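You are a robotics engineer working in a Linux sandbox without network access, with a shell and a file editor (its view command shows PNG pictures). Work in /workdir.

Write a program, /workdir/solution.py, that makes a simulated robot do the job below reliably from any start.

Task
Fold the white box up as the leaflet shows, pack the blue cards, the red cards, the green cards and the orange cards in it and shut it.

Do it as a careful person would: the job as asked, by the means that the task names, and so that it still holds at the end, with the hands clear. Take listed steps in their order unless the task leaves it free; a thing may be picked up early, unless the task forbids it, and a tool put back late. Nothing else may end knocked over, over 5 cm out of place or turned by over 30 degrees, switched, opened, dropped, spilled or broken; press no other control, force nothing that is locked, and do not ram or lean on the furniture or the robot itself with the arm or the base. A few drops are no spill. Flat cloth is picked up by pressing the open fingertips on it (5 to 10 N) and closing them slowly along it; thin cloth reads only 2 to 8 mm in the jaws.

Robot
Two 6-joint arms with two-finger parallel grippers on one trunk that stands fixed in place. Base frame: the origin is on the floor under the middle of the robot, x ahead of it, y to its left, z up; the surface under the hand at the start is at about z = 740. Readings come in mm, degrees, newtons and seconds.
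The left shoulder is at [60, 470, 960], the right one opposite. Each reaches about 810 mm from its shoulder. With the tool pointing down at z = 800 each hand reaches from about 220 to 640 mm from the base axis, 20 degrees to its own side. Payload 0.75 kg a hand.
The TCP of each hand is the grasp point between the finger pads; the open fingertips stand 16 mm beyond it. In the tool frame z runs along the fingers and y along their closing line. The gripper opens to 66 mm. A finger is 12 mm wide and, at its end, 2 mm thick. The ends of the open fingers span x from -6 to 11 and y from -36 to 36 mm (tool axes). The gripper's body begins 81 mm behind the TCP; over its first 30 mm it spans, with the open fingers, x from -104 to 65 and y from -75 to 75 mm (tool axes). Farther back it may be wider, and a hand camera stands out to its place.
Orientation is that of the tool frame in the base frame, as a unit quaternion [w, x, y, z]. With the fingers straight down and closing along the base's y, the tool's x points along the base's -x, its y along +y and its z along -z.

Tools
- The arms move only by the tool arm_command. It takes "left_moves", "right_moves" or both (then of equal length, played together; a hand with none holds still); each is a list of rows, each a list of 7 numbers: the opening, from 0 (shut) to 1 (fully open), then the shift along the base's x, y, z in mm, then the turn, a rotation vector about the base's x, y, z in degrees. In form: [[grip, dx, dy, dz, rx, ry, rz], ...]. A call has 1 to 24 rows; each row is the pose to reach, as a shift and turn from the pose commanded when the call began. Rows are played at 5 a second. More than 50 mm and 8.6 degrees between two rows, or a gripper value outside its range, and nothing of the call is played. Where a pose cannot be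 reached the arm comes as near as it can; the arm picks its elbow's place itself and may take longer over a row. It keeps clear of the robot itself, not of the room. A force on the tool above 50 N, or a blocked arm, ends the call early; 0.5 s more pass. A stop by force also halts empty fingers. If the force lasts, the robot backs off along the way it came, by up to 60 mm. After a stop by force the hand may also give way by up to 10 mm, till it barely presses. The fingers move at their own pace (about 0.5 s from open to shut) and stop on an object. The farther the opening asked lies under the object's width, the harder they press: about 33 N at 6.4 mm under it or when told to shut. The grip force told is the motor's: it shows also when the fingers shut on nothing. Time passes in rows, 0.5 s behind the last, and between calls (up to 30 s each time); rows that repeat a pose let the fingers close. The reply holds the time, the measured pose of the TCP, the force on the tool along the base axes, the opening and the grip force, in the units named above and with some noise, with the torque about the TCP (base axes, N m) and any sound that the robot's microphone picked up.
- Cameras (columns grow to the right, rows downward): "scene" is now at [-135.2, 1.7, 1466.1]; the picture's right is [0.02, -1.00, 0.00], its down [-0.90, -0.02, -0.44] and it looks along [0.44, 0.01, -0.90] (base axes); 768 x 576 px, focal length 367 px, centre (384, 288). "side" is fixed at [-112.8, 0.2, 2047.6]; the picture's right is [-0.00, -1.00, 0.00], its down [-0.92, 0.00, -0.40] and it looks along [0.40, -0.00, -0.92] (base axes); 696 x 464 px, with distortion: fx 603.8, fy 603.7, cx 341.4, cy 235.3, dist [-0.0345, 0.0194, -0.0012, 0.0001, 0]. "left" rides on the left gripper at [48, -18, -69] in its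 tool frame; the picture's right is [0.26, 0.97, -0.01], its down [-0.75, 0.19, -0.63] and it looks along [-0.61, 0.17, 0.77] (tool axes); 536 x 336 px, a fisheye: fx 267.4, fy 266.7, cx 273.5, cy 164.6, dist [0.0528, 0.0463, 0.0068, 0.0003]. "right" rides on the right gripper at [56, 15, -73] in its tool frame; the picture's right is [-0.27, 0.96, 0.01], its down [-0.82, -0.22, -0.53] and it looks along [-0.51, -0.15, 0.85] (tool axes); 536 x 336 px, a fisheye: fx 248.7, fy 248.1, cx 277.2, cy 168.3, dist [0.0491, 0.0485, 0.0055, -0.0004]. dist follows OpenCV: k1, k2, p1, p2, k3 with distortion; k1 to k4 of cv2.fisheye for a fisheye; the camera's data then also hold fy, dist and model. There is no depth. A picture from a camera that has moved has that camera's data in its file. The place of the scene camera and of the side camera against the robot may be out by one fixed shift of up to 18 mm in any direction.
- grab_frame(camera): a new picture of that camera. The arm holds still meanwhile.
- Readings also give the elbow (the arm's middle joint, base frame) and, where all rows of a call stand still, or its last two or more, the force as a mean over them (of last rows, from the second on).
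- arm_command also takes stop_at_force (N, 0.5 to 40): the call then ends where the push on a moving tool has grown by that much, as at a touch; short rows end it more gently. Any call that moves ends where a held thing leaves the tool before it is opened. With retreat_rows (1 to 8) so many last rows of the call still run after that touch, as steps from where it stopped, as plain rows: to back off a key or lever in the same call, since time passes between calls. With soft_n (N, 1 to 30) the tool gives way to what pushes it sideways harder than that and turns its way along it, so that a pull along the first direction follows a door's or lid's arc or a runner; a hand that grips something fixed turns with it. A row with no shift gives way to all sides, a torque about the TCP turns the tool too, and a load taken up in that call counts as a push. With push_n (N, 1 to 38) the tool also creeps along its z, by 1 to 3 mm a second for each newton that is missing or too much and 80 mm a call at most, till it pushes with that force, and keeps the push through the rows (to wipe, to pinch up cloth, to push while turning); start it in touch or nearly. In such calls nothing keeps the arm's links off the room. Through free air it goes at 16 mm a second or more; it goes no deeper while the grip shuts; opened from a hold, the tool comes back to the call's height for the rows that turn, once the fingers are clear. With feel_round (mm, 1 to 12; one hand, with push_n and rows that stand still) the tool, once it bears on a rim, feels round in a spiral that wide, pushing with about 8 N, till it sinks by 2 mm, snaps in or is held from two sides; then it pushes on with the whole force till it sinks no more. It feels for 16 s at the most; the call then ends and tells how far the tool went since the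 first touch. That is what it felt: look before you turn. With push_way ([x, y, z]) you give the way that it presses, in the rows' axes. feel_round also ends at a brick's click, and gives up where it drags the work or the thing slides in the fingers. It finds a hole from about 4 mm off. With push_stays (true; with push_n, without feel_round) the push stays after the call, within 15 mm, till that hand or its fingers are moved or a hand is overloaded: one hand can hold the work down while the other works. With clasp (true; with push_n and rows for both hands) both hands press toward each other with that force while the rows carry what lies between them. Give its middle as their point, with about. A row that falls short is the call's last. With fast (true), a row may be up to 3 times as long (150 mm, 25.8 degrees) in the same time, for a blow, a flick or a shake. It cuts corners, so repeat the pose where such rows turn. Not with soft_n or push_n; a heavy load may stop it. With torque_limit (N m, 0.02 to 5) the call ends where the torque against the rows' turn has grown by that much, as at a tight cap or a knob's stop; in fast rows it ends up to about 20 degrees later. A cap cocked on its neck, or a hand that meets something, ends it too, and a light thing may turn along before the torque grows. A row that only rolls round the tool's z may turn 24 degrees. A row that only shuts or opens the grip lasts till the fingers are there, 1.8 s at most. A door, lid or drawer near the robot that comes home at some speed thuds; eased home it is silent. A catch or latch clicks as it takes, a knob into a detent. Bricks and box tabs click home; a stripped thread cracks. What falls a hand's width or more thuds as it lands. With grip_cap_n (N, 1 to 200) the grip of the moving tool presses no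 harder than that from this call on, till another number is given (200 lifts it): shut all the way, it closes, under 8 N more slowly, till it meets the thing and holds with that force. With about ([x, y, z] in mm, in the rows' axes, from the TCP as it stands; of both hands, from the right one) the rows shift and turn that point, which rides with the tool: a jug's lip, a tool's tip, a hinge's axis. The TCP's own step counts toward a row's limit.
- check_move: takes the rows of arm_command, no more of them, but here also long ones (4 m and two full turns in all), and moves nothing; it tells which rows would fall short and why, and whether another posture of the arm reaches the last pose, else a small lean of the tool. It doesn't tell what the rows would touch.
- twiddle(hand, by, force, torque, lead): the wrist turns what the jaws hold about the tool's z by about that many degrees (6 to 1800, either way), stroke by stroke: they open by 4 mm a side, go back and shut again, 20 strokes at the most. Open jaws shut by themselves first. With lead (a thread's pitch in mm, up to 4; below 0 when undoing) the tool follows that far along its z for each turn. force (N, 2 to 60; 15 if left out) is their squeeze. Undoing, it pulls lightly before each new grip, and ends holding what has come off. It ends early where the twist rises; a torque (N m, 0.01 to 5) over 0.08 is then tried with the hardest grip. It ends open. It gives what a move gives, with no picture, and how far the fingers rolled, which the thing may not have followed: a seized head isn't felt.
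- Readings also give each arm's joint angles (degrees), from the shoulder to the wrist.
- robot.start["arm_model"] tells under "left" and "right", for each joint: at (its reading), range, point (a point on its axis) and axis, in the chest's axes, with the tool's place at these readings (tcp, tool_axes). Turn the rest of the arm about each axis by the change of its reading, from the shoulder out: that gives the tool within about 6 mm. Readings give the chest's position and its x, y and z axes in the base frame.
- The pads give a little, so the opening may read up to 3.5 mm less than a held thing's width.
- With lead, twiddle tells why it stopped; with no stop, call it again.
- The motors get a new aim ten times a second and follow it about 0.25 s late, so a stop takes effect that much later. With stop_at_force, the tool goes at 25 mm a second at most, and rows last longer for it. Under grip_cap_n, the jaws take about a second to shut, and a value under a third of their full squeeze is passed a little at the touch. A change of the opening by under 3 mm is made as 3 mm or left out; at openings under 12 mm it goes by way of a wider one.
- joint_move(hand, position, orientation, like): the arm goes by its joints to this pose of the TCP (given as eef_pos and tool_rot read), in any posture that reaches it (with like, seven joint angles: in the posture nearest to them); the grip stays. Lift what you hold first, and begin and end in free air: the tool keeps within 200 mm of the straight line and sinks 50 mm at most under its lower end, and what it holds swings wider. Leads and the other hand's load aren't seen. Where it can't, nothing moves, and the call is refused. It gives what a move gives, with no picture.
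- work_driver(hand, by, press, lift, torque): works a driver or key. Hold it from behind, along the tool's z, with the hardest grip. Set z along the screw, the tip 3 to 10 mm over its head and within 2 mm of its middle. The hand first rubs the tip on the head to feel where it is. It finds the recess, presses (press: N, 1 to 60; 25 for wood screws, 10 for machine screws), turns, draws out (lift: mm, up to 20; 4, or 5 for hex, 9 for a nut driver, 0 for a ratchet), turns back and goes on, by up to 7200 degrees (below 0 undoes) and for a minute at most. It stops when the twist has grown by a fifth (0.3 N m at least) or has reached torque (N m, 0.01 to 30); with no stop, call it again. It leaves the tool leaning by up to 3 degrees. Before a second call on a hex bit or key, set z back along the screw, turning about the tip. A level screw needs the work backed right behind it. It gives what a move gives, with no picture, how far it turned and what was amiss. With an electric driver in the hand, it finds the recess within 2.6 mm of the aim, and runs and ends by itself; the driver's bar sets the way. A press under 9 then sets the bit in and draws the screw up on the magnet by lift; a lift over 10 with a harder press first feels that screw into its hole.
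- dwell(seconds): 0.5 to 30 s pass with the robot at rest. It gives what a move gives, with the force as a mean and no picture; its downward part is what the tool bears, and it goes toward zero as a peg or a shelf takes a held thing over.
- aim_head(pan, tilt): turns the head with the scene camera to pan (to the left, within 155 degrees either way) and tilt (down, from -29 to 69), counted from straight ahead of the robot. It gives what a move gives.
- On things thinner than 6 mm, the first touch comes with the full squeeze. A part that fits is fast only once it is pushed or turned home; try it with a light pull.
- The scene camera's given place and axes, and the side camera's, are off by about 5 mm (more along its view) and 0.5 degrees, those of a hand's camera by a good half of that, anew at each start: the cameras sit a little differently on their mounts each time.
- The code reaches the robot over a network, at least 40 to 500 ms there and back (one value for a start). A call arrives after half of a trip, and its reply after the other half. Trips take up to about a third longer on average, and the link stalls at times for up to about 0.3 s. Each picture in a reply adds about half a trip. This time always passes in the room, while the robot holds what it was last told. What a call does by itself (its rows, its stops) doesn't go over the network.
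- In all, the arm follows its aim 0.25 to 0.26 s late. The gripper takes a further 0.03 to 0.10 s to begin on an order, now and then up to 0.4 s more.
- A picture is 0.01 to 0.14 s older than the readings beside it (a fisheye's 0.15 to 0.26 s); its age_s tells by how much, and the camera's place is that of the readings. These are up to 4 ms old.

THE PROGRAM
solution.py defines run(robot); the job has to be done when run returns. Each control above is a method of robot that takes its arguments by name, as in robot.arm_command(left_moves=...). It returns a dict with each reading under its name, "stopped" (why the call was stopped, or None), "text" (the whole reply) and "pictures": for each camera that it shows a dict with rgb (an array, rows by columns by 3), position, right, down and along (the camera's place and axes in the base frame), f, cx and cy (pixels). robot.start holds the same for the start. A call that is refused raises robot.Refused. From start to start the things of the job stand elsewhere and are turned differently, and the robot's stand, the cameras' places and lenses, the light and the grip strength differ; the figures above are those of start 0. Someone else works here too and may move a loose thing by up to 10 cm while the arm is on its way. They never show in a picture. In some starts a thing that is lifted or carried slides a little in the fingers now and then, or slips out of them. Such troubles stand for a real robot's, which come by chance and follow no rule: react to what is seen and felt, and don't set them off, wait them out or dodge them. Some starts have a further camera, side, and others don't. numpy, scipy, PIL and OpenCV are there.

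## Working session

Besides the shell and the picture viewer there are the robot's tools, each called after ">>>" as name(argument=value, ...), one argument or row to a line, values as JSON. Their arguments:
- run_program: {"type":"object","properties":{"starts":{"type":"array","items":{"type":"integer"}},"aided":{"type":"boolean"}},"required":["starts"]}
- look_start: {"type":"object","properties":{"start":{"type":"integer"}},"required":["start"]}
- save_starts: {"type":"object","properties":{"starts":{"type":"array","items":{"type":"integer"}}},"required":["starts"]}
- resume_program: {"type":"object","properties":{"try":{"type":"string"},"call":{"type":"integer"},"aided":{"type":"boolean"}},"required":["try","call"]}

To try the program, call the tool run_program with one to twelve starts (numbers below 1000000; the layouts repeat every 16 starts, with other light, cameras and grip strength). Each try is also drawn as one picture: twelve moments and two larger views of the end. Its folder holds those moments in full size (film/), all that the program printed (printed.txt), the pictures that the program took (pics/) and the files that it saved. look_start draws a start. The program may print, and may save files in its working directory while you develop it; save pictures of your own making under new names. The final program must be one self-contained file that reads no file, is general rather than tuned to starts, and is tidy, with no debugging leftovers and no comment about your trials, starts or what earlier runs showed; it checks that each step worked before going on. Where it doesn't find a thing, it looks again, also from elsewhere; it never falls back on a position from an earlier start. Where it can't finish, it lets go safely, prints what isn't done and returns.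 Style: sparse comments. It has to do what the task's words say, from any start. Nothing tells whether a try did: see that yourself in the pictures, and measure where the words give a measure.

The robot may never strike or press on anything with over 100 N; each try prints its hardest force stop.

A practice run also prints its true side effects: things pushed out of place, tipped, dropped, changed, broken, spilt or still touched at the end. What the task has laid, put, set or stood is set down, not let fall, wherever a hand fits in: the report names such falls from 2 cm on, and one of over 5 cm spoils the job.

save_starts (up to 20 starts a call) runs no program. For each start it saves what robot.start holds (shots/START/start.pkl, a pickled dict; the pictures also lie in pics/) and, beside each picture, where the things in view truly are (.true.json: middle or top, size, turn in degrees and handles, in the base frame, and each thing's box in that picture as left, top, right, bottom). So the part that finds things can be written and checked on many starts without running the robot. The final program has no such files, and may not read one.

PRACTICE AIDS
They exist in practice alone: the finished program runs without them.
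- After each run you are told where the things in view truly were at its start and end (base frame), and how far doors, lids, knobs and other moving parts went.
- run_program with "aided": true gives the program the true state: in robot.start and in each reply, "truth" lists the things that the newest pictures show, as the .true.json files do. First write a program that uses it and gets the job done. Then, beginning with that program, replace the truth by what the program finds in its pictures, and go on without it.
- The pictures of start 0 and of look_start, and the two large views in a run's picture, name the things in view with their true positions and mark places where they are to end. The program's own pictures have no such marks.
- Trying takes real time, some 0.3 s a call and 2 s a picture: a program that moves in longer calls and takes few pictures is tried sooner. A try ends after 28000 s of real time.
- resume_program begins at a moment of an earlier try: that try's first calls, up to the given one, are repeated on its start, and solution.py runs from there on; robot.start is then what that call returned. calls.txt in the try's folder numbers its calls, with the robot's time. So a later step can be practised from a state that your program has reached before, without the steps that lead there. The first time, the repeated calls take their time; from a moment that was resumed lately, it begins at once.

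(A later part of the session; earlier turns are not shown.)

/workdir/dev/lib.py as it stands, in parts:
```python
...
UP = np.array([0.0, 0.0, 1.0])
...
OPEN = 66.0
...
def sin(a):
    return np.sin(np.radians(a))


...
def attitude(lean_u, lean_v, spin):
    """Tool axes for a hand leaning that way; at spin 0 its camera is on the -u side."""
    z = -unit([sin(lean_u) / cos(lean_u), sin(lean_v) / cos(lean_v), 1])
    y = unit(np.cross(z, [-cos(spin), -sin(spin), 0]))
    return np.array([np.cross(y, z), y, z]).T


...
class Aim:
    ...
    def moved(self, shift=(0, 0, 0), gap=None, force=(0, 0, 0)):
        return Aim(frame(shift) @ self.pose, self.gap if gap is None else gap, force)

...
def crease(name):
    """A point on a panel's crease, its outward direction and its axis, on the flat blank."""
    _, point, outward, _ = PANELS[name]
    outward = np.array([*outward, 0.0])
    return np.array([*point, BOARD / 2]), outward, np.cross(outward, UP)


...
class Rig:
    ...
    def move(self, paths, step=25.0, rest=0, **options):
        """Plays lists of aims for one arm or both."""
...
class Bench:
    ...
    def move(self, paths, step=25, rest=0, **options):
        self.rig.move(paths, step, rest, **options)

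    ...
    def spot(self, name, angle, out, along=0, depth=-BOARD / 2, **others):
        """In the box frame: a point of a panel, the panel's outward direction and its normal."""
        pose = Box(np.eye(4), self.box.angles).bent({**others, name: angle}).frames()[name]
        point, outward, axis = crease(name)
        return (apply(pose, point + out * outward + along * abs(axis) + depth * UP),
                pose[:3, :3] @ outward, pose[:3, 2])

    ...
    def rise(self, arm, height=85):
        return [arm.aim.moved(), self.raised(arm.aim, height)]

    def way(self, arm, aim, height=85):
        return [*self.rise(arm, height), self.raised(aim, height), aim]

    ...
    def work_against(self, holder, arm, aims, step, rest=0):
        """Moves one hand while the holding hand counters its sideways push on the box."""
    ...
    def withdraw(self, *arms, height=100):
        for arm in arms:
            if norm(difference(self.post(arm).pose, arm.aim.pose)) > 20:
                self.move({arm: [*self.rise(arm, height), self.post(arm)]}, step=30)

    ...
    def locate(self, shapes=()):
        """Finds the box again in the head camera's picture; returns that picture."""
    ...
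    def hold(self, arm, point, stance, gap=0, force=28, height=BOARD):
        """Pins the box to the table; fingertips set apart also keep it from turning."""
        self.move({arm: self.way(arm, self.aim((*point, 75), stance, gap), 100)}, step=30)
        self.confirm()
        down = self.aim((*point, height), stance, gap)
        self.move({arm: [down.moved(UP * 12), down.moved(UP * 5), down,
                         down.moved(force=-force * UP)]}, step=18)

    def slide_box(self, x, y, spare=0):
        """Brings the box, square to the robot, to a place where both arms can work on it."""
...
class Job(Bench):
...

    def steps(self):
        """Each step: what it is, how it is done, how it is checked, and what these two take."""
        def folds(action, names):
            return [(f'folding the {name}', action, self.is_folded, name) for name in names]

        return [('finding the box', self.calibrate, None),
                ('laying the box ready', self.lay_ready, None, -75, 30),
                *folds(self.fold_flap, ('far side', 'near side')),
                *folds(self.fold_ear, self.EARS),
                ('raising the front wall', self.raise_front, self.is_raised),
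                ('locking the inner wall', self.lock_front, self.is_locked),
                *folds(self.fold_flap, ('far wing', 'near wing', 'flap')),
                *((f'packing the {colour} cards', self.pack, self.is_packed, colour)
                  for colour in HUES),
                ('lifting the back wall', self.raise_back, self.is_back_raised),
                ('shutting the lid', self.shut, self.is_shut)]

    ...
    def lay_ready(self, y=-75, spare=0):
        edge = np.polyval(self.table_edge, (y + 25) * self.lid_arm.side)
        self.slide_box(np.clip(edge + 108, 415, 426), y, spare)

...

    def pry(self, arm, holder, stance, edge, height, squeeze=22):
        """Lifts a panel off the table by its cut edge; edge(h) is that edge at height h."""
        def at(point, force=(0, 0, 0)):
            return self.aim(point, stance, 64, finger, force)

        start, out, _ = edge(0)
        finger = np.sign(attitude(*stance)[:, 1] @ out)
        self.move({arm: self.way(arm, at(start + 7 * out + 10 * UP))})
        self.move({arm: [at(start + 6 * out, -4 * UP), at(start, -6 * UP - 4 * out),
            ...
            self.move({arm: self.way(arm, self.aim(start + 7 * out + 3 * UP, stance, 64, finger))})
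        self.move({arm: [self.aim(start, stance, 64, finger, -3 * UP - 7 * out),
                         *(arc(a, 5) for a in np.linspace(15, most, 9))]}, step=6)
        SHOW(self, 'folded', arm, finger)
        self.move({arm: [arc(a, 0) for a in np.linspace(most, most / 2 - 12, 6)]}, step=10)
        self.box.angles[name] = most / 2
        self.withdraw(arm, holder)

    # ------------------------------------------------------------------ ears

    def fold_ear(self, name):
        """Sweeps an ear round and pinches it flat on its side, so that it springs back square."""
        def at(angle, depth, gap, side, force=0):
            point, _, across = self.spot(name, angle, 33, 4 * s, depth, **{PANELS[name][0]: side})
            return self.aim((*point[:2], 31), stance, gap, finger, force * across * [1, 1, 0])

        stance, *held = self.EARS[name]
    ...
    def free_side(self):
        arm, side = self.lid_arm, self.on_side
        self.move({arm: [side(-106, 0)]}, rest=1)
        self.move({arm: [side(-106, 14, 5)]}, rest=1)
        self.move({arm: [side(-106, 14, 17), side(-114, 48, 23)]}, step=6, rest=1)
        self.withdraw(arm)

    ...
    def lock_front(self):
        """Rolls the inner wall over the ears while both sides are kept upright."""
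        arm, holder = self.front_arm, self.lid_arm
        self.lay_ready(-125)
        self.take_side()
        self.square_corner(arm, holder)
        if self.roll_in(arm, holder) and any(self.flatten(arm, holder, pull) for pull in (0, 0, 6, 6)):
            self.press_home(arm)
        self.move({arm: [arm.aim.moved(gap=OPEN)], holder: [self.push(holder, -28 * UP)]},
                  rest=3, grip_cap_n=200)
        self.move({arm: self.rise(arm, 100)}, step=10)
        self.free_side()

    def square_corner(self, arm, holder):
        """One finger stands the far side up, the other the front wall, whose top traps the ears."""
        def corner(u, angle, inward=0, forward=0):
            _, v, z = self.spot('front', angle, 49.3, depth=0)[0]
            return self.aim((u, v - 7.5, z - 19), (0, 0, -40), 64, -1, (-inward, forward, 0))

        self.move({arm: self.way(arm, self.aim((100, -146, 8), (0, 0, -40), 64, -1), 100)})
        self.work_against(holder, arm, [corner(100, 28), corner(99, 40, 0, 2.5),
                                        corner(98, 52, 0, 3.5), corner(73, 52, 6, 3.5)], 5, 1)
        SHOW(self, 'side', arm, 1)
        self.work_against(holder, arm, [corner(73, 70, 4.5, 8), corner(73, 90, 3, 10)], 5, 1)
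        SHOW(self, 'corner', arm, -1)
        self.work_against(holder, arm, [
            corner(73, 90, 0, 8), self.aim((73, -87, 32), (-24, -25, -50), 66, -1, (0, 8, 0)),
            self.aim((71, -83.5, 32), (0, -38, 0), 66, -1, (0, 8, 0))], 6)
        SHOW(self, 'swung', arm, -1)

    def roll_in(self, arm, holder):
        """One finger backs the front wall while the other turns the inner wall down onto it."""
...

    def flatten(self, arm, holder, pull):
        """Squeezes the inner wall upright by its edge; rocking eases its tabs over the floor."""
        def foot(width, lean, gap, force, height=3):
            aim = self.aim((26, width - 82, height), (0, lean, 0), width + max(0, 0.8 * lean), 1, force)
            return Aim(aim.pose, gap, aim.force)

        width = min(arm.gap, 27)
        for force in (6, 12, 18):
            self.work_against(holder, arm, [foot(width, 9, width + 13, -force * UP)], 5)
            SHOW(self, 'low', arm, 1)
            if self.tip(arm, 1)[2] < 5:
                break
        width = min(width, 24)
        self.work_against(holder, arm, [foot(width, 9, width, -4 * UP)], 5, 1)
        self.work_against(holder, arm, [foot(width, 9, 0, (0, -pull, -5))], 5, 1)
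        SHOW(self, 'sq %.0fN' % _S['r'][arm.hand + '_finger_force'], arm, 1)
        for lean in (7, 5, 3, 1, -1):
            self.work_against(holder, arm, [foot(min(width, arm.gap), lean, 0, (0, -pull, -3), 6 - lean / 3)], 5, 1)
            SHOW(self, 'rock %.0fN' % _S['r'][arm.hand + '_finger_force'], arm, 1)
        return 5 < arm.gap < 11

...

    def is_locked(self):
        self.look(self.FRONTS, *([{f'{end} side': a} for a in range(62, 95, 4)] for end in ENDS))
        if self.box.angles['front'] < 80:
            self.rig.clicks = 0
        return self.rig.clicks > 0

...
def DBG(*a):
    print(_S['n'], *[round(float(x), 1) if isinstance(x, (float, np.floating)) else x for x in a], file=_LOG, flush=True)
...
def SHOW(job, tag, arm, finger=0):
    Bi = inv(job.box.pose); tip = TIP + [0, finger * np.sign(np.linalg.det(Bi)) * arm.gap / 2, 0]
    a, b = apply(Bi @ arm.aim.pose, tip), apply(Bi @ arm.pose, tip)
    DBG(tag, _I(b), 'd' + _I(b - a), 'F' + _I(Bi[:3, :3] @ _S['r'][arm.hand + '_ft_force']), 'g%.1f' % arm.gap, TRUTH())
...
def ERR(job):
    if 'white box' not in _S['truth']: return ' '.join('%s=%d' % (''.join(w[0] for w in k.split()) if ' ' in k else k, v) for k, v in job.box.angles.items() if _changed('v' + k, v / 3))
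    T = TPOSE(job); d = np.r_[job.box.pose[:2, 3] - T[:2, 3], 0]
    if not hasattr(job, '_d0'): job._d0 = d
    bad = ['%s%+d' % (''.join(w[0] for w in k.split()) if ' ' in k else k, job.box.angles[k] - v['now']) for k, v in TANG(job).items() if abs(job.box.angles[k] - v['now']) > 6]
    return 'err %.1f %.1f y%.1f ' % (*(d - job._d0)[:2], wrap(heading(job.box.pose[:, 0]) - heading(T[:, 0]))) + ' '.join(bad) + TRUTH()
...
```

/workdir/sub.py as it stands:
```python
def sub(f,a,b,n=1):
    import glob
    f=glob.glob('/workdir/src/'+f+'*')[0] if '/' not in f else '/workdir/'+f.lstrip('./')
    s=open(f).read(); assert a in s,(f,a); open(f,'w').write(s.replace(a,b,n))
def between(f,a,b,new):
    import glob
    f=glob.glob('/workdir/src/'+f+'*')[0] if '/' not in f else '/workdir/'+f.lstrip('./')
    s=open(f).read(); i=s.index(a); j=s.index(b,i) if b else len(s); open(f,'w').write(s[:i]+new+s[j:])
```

```bash
cd /workdir && python3 - <<'E'
from sub import *
between('e_',"    def pry(self","    # ------------------------------------------------------------------ ears",'''    def on_panel(self, name, point, gap, force=(0, 0, 0), level=False):
        """The outer fingertip of the folding hand on a point.

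        At the table's near edge the hand is held almost level: the inner fingertip
        then rests on the board and keeps the outer one from dropping over that edge.
        """
        stance = self.FLAPS[name][4]
        finger = np.sign(attitude(*stance)[:, 1] @ crease(name)[1])
        if level and 'near' in name:
            stance = (-self.tilt, *stance[1:])
        return self.aim(point, stance, gap, finger, force)

    def pry(self, name, arm, holder):
        """Lifts a panel off the table by its cut edge."""
        def edge(height):
            return self.spot(name, np.degrees(np.arcsin(min(1, height / width))), width, place)

        def low(off, force=(0, 0, 0)):
            return self.on_panel(name, start + off * out, 58 + off, force, level=True)

        width, _, _, place, stance, *_ = self.FLAPS[name]
        (start, out, _), height = edge(0), width * sin(28)
        finger, squeeze = np.sign(attitude(*stance)[:, 1] @ out), 26 if name == 'flap' else 22
        self.move({arm: self.way(arm, low(7).moved(10 * UP))})
        self.move({arm: [low(7, -4 * UP), low(0, -6 * UP - 4 * out), low(0, -6 * UP - squeeze * out)],
                   holder: [holder.aim] * 5 + [self.push(holder, (squeeze - 8) * out - 30 * UP)]},
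                  step=3)
        SHOW(self, 'in', arm, finger)
        first, risen, lift = self.tip(arm, finger), 0, 2
        for k in range(14):
            point, along, across = edge(max(0, risen) + 6.5)
            self.move({arm: [self.on_panel(name, point, 58, lift * across - squeeze * along)]}, 3)
            tip = self.tip(arm, finger)
            before, risen = risen, tip[2] - max(-1, first[2])
            if risen > height or (first - tip) @ out > 18:
                break
            if k == 0 or risen < before + 3:
                lift = min(13, lift + 1.8)
        if 'near' in name and before < 5:
            self.tilt += 0.8 if (first - tip) @ out > 10 else -0.8
        SHOW(self, 'pried %d %.0f %.1f' % (k, lift, self.tilt), arm, finger)
        (point, along, _), lower = edge(height), edge(height / 2)[0]
        self.move({arm: [self.on_panel(name, point, 58, -3 * along),
                         *(self.on_panel(name, lower + off * out, 64) for off in (2, 12)),
                         low(7, -3 * UP)],
                   holder: [self.push(holder, -28 * UP)]}, step=8)
        self.locate()
        DBG('located', ERR(self))

    def fold_flap(self, name):
        def arc(angle, force):
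            point, along, across = self.spot(name, angle, width - 13 * (angle >= 80), place)
            push = across * min(1, angle / 100 + 0.2) - along * (angle < 50)
            return self.on_panel(name, point - 10 * UP * (angle < 80),
                                 np.interp(angle, (50, 135), (64, 24)), force * push)

        width, most, _, place, _, *held = self.FLAPS[name]
        arm, holder = [self.front_arm, self.lid_arm][::1 if 'side' in name else -1]
        if name in ('near wing', 'flap'):
            self.slide_box(402, -170)
        else:
            self.lay_ready(-75 if 'side' in name else -125)
        start, out, _ = self.spot(name, 0, width, place)
        self.hold(holder, *held)
        if self.box.angles[name] < 9:
            self.pry(name, arm, holder)
        else:
            self.move({arm: self.way(arm, self.on_panel(name, start + 7 * out + 5 * UP, 64))})
        self.move({arm: [self.on_panel(name, start, 62, -3 * UP - 7 * out, level=True),
                         *(arc(a, 5) for a in np.linspace(18, most, 9))]}, step=6)
        SHOW(self, 'folded', arm)
        self.move({arm: [arc(a, 0) for a in np.linspace(most, most / 2 - 12, 6)]}, step=10)
        self.box.angles[name] = most / 2
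        self.withdraw(arm, holder)

''')
sub('e_',"    def steps(self):","    tilt = 2.3\n\n    def steps(self):")
sub('e_',"    }\n\n    tilt","    }\n    tilt")
between('e_',"        if self.roll_in(arm, holder) and any","    def square_corner",'''        if self.roll_in(arm, holder) and self.flatten(arm, holder):
            self.press_home(arm)
        self.move({arm: [self.push(arm, -8 * UP)]}, grip_cap_n=200)
        self.free_side()
        self.move({arm: [arm.aim.moved(3 * UP), arm.aim.moved(3 * UP, gap=OPEN)]}, rest=3)
        self.move({arm: self.rise(arm, 100)}, step=10)

''')
between('e_',"    def flatten(self","    def is_locked",'''    def flatten(self, arm, holder):
        """Squeezes the inner wall upright by its edge; rocking eases its tabs over the floor."""
        def foot(lean, gap, force, height=3):
            aim = self.aim((26, width - 82, height), (0, lean, 0), max(gap, width + 0.3 * lean), 1)
            return aim.moved(gap=gap, force=-force * UP)

        for _ in range(9):
            width = min(arm.gap, 28)
            for force in (9, 14, 20):
                self.work_against(holder, arm, [foot(12, width + 12, force)], 5)
                SHOW(self, 'low', arm, 1)
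                if self.tip(arm, 1)[2] < 5:
                    break
            width = np.clip(width - 3, 9, 23)
            self.move({arm: [foot(12, width + 4, 8)] * 2 + [foot(12, 0, 8)]}, step=5, rest=2)
            SHOW(self, 'sq', arm, 1)
            width = max(9, arm.gap - 6)
            self.move({arm: [foot(lean, 0, 3, 6.5 - lean / 4) for lean in range(10, -1, -1)]}, rest=1)
            SHOW(self, 'rock', arm, 1)
            if arm.gap < 10:
                return arm.gap > 5
        return False

    def press_home(self, arm):
        """Pinches the double wall and strokes it down till the tabs click into their slots."""
        def wall(height, gap, force=0):
            return self.aim((26, -78.2, height), (0, 0, 0), gap, force=-force * UP)

        self.move({arm: [wall(5, 0)]}, rest=5, grip_cap_n=6)
        SHOW(self, 'eased', arm)
        for squeeze in (10, 18, 200):
            self.move({arm: [arm.aim.moved(2 * UP, gap=14)]}, rest=2)
            self.move({arm: [wall(24, 14)]}, step=6)
            self.move({arm: [wall(24, 0)]}, rest=4, grip_cap_n=squeeze)
            for force in (14, 22, 29, 35, 40):
                self.move({arm: [wall(21, 0, force)]}, rest=2)
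                SHOW(self, 'push %d %d' % (squeeze, force), arm)
                if self.rig.clicks >= 2 or self.tip(arm)[2] < 15:
                    break
            self.move({arm: [wall(self.tip(arm)[2], 0)]})
            if self.rig.clicks >= 2:
                break
        self.box.angles.update({'front': 90, 'top': 84, 'inner': 96,
                                'near side': 90, 'far side': 90})

''')
sub('e_',"""        self.move({arm: [side(-106, 0)]}, rest=1)
        self.move({arm: [side(-106, 14, 5)]}, rest=1)
""","""        self.move({arm: [side(-106, 0, 4)]}, rest=1)
        self.move({arm: [side(-106, 14, 7)]}, rest=1)
""")
E
./build all; ./dry ; UNTIL=flap TRIES=2 ./build all 053_start6:raising
```

```text
38 ['l', 'r'] nearside fold_flap:16>pry:12 {'hands': 14}
39 ['r'] nearside fold_flap:16>pry:19 {'hands': 9}
40 ['r'] nearside fold_flap:16>pry:19 {'hands': 12}
41 ['r'] nearside fold_flap:16>pry:19 {'hands': 15}
160 ['l', 'r'] locking lock_front:6>flatten:9>work_against:8 {'hands': 17}
161 ['r'] locking lock_front:6>flatten:14 {'hands': 17}
226 ['r'] nearwing fold_flap:14>hold:5 {'lim': 7}
228 ['l', 'r'] nearwing fold_flap:16>pry:12 {'lim': 7, 'hands': 17}
229 ['l'] nearwing fold_flap:16>pry:19 {'hands': 13}
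230 ['l'] nearwing fold_flap:16>pry:19 {'hands': 12}
231 ['l'] nearwing fold_flap:16>pry:19 {'hands': 12}
232 ['l', 'r'] nearwing fold_flap:16>pry:30 {'lim': 7}
236 ['r'] nearwing fold_flap:24>withdraw:3 {'lim': 7}
DONE
dry ok: 333 moves, 877 s
resume runs/053_start6 call 242
```

>>> resume_program(
  try="053_start6",
  call=242,
  aided=true,
)

```text
start 6: the program ran to its end; ended at 717 s after 127 calls; force stops 0; side effects: none; picture: runs/057_start6/film.png
truly, at the start (base frame, mm): white box middle [486.0, -121.0, 745.0], turned 8.0 degrees; blue cards middle [617.0, -347.0, 754.0], turned 105.0 degrees; white box inside top [485.0, -119.0, 747.0], turned 8.0 degrees; red cards middle [426.0, -471.0, 754.0], turned 65.0 degrees; green cards middle [419.0, 417.0, 754.0], turned -64.0 degrees; orange cards middle [379.0, 284.0, 754.0], turned 67.0 degrees; white box left lid wing middle [338.0, 72.0, 745.0], turned to 0.0 degrees (shut 90.0, open 0.0); white box lid middle [458.0, 85.0, 745.0], turned to 0.0 degrees (shut 90.0, open 0.0); white box left back ear middle [342.0, -33.0, 745.0], turned to 0.0 degrees (shut 90.0, open 0.0); white box lid flap middle [445.0, 181.0, 745.0], turned to 0.0 degrees (shut 90.0, open 0.0); white box back wall middle [471.0, -15.0, 745.0], turned to -0.0 degrees (shut 90.0, open 0.0); white box left side middle [356.0, -138.0, 745.0], turned to 0.0 degrees (shut 90.0, open 0.0); white box right lid wing middle [577.0, 104.0, 745.0], turned to 0.0 degrees (shut 90.0, open 0.0); white box left front ear middle [370.0, -245.0, 745.0], turned to -0.0 degrees (shut 90.0, open 0.0); white box right back ear middle [601.0, 2.0, 745.0], turned to 0.0 degrees (shut 90.0, open 0.0); white box front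 wall middle [500.0, -226.0, 745.0], turned to -0.0 degrees (shut 90.0, open 0.0)
truly, at the end (base frame, mm): white box middle [402.0, -176.0, 745.0], turned -2.0 degrees; blue cards middle [573.0, -376.0, 754.0], turned 179.0 degrees; white box inside top [402.0, -174.0, 747.0], turned -2.0 degrees; red cards middle [426.0, -471.0, 754.0], turned 65.0 degrees; green cards middle [419.0, 417.0, 754.0], turned -64.0 degrees; orange cards middle [536.0, 347.0, 754.0], turned -1.0 degrees; white box lid flap middle [410.0, 116.0, 764.0], turned to 64.3 degrees (shut 90.0, open 0.0); white box wall top middle [400.0, -254.0, 795.0], turned to 84.1 degrees (shut 90.0, open 0.0); white box front wall middle [399.0, -258.0, 770.0], turned to 89.4 degrees (shut 90.0, open 0.0); white box inner wall middle [400.0, -251.0, 771.0], turned to 95.0 degrees (shut 90.0, open 0.0); white box left front ear middle [323.0, -252.0, 769.0], turned to 89.6 degrees (shut 90.0, open 0.0); white box lid middle [408.0, 31.0, 745.0], turned to 0.0 degrees (shut 90.0, open 0.0); white box right lid wing middle [510.0, 31.0, 764.0], turned to 90.7 degrees (shut 90.0, open 0.0); white box left lid wing middle [306.0, 37.0, 764.0], turned to 89.8 degrees (shut 90.0, open 0.0); white box right side middle [508.0, -179.0, 770.0], turned to 89.6 degrees (shut 90.0, open 0.0); white box left side middle [296.0, -173.0, 770.0], turned to 90.8 degrees (shut 90.0, open 0.0)
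truly, parts that move: white box left lid wing turns from 90 (shut) to 0 (open) degrees: 0 at the start, -0.9 to 172 on the way, 89.8 at the end; white box lid turns from 90 (shut) to 0 (open) degrees: 0 at the start, 0 to 0.3 on the way, 0 at the end; white box left back ear turns from 90 (shut) to 0 (open) degrees: 0 at the start, 0 to 84.8 on the way, 84.8 at the end; white box lid flap turns from 90 (shut) to 0 (open) degrees: 0 at the start, -0.1 to 128.7 on the way, 64.3 at the end; white box back wall turns from 90 (shut) to 0 (open) degrees: -0 at the start, -0.8 to -0 on the way, -0.1 at the end; white box left side turns from 90 (shut) to 0 (open) degrees: 0 at the start, 0 to 91.6 on the way, 90.8 at the end; white box right lid wing turns from 90 (shut) to 0 (open) degrees: 0 at the start, 0 to 172 on the way, 90.7 at the end; white box left front ear turns from 90 (shut) to 0 (open) degrees: -0 at the start, -0 to 99.9 on the way, 89.6 at the end
```

```bash
cd /workdir && ./lg | cut -c1-140 | tail -n +8; echo; grep -v '!! stopped' runs/053_start14/log.txt | cut -c1-150 | sed -n '/CKPT blue/,$p';  grep -v '!! stopped' runs/053_start15/log.txt | cut -c1-150 | sed -n '/CKPT finding/,$p'
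```

```text
255 rolled (76 -50 38) d(6 4 9) F(-5 -6 13) g31.2 | inner=24 Lfe=96 Lside=92 Rfe=96 Rside=92 top=94
256 low (34 -52 3) d(8 2 0) F(11 6 5) g41.0 | inner=54 Lfe=91 Rfe=91 top=99
257 sq (32 -57 3) d(6 0 1) F(2 -2 6) g31.6 | inner=59
258 rock (31 -60 6) d(5 -3 -1) F(10 5 -3) g24.6 | front=89 inner=66 Rside=90 top=94
259 low (27 -56 3) d(1 2 0) F(-5 -5 11) g36.2 | (410 -127 745 0 0) 
260 sq (27 -61 4) d(1 -2 1) F(-4 -6 13) g29.0 | front=91 inner=73 top=88
261 rock (27 -66 6) d(1 -5 -1) F(2 -1 2) g19.0 | front=89 inner=88 top=79
262 low (26 -61 3) d(0 3 0) F(-4 -3 8) g30.6 | 
263 sq (26 -67 4) d(0 -2 1) F(-8 -7 14) g22.6 | front=91 inner=94 top=74
264 rock (26 -76 6) d(0 -7 0) F(2 0 4) g8.4 | inner=110 top=70
265 eased (26 -80 6) d(0 -2 1) F(4 4 -1) g9.0 | inner=105 top=76
266   !!  ['heard: click, click']
269 push 10 14 (26 -80 24) d(0 -2 3) F(-2 -2 17) g8.8 | inner=98 top=83
284 look [89, 87, 64] err 1.2 -1.2 y1.2 inner-40 nfe-7 nbe+9| inner=96
284 == CKPT locking t=560 | 
289 in (144 225 6) d(-2 0 4) F(22 -2 1) g62.8 | 
293 pried 3 4 2.3 (135 225 31) d(-4 0 5) F(24 -3 6) g62.2 | Rwing=39
295 located err 0.4 -1.4 y1.2 inner-40 fw-11 nfe-7 nbe+9| Rwing=12
296 folded (62 227 13) d(1 2 5) F(-4 6 15) g22.8 | Rwing=172
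305 look [86, 86, 61] err 1.7 -1.4 y1.3 inner-40 nfe-7 nbe+9| Rwing=91
305 == CKPT farwing t=605 | 
307 packs b(4 2 1 -4) s1.6 r(8 2 0 -4) s1.5 g(-10 -6 4 -4) s1.5 o(-7 -1 1 0) s1.4
321 look [84, 85, 66] err 2.2 -2.2 y1.4 inner-39 nfe-7 nbe+9| (402 -175 746 -2 0) top=84
326 in (-141 216 3) d(3 1 1) F(-23 11 12) g59.6 | Rbe=96
334 pried 7 13 2.3 (-126 216 36) d(13 1 10) F(-24 15 14) g62.0 | Lwing=52
336 located err -0.6 -1.3 y1.3 inner-39 nw-29 nfe-7 nbe+9| Lwing=29
337 folded (-58 217 11) d(4 2 4) F(-5 8 12) g24.4 | Lwing=172
345 look [80, 82, 67] err 1.3 -1.9 y1.2 inner-39 nfe-7 nbe+9| Lwing=90
345 == CKPT nearwing t=673 | 
350 in (1 322 2) d(1 -4 3) F(-8 27 10) g62.0 | Rbe=91
358 pried 7 11 2.3 (-28 257 45) d(-28 -60 21) F(-4 4 2) g58.0 | flap=39
360 located err 2.3 -1.7 y1.8 inner-39 flap-28 nfe-7 nbe+9| flap=29
361 folded (-5 252 28) d(-5 -3 0) F(-8 9 5) g28.8 | flap=129
369 look [78, 85, 65] err 1.3 -1.6 y1.2 inner-39 nfe-7 nbe+9| flap=64
369 == CKPT flap t=716 | 

569 == CKPT blue t=1087 | 
571 packs r(-1 1 1 2) s1.6 g(-2 3 1 -2) s1.9 o(3 2 0 -2) s1.6
571 grasp red 88.7 -140.0 89.4 30
574 inspect 162 r(0 -5 0 1) s1.3
577 down (221 314 7) d(-1 2 -1) F(-5 2 2) g66.0 | 
578 shut (221 314 7) d(0 2 -1) F(-7 5 2) g52.0 | 
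579 TROUBLE packing the red cards a place is out of reach of the left arm | 
581 TROUBLE packing the red cards refused: row 1 steps farther than a row can; nothing moved | 
583 AGAIN packing the red cards
585 packs r(-1 -2 0 -2) s1.6 g(-2 3 1 -2) s1.9 o(3 2 0 -2) s1.6
585 grasp red 87.1 -140.0 89.4 30
588 inspect 165 r(0 -6 -1 1) s1.3
593 down (216 313 8) d(-3 1 -1) F(-7 5 4) g66.0 | 
594 shut (217 312 8) d(-2 0 -1) F(-8 5 3) g52.0 | 
595 TROUBLE packing the red cards a place is out of reach of the left arm | 
597 TROUBLE packing the red cards refused: row 1 steps farther than a row can; nothing moved | 
599 AGAIN packing the red cards
599 Traceback (most recent call last):  line 1776, in run main(job, RESUME and RESUME[0])  line 1816, in main job.insist(*s, tries=TRIES)  line 1305, 
34 == CKPT finding t=55 | 
36 packs b(6 -2 -1 1) s1.7 r(-1 -2 -3 -3) s1.9 g(-8 1 -2 -3) s1.8 o(-247 -266 -87 1) s1.4
36 grasp blue 0 120.0 0.0 0
38 inspect 81 b(73 -8 -3 4) s0.7
38 TROUBLE laying the box ready the blue cards were moved | 
40 AGAIN laying the box ready
42 packs b(7 0 0 1) s1.8 r(-1 -2 -3 -3) s1.9 g(-8 -1 -2 -3) s1.8 o(-245 -266 -87 1) s1.4
42 grasp blue 5 -60.0 0.0 5
44 inspect 238 b(5 -1 -1 -1) s2.1
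48 down (-53 388 7) d(2 -1 0) F(3 0 2) g66.0 | 
49 shut (-53 388 7) d(2 -1 0) F(-2 1 4) g53.0 | 
55 set (-44 408 8) d(2 -1 1) F(1 -1 8) g53.0 | 
58 grasp orange 0 -85.0 0.0 0
60 inspect 115 o(-236 -260 89 -2) s1.1
60 TROUBLE laying the box ready the orange cards were moved | 
62 AGAIN laying the box ready
62 Traceback (most recent call last):  line 1776, in run main(job, RESUME and RESUME[0])  line 1816, in main job.insist(*s, tries=TRIES)  line 1305, i
```

```bash
cd /workdir && ls && wc -l src/*
```

```text
build
dev
dry
lg
m
mkexp
mont.py
old
pics
runs
shots
smoke
solution.py
src
start0
sub.py
tr
  246 src/a_core.py
  377 src/b_vision.py
  115 src/b_y_packs.py
   90 src/c_rig.py
  420 src/d_job.py
  480 src/e_steps.py
 1728 total
```

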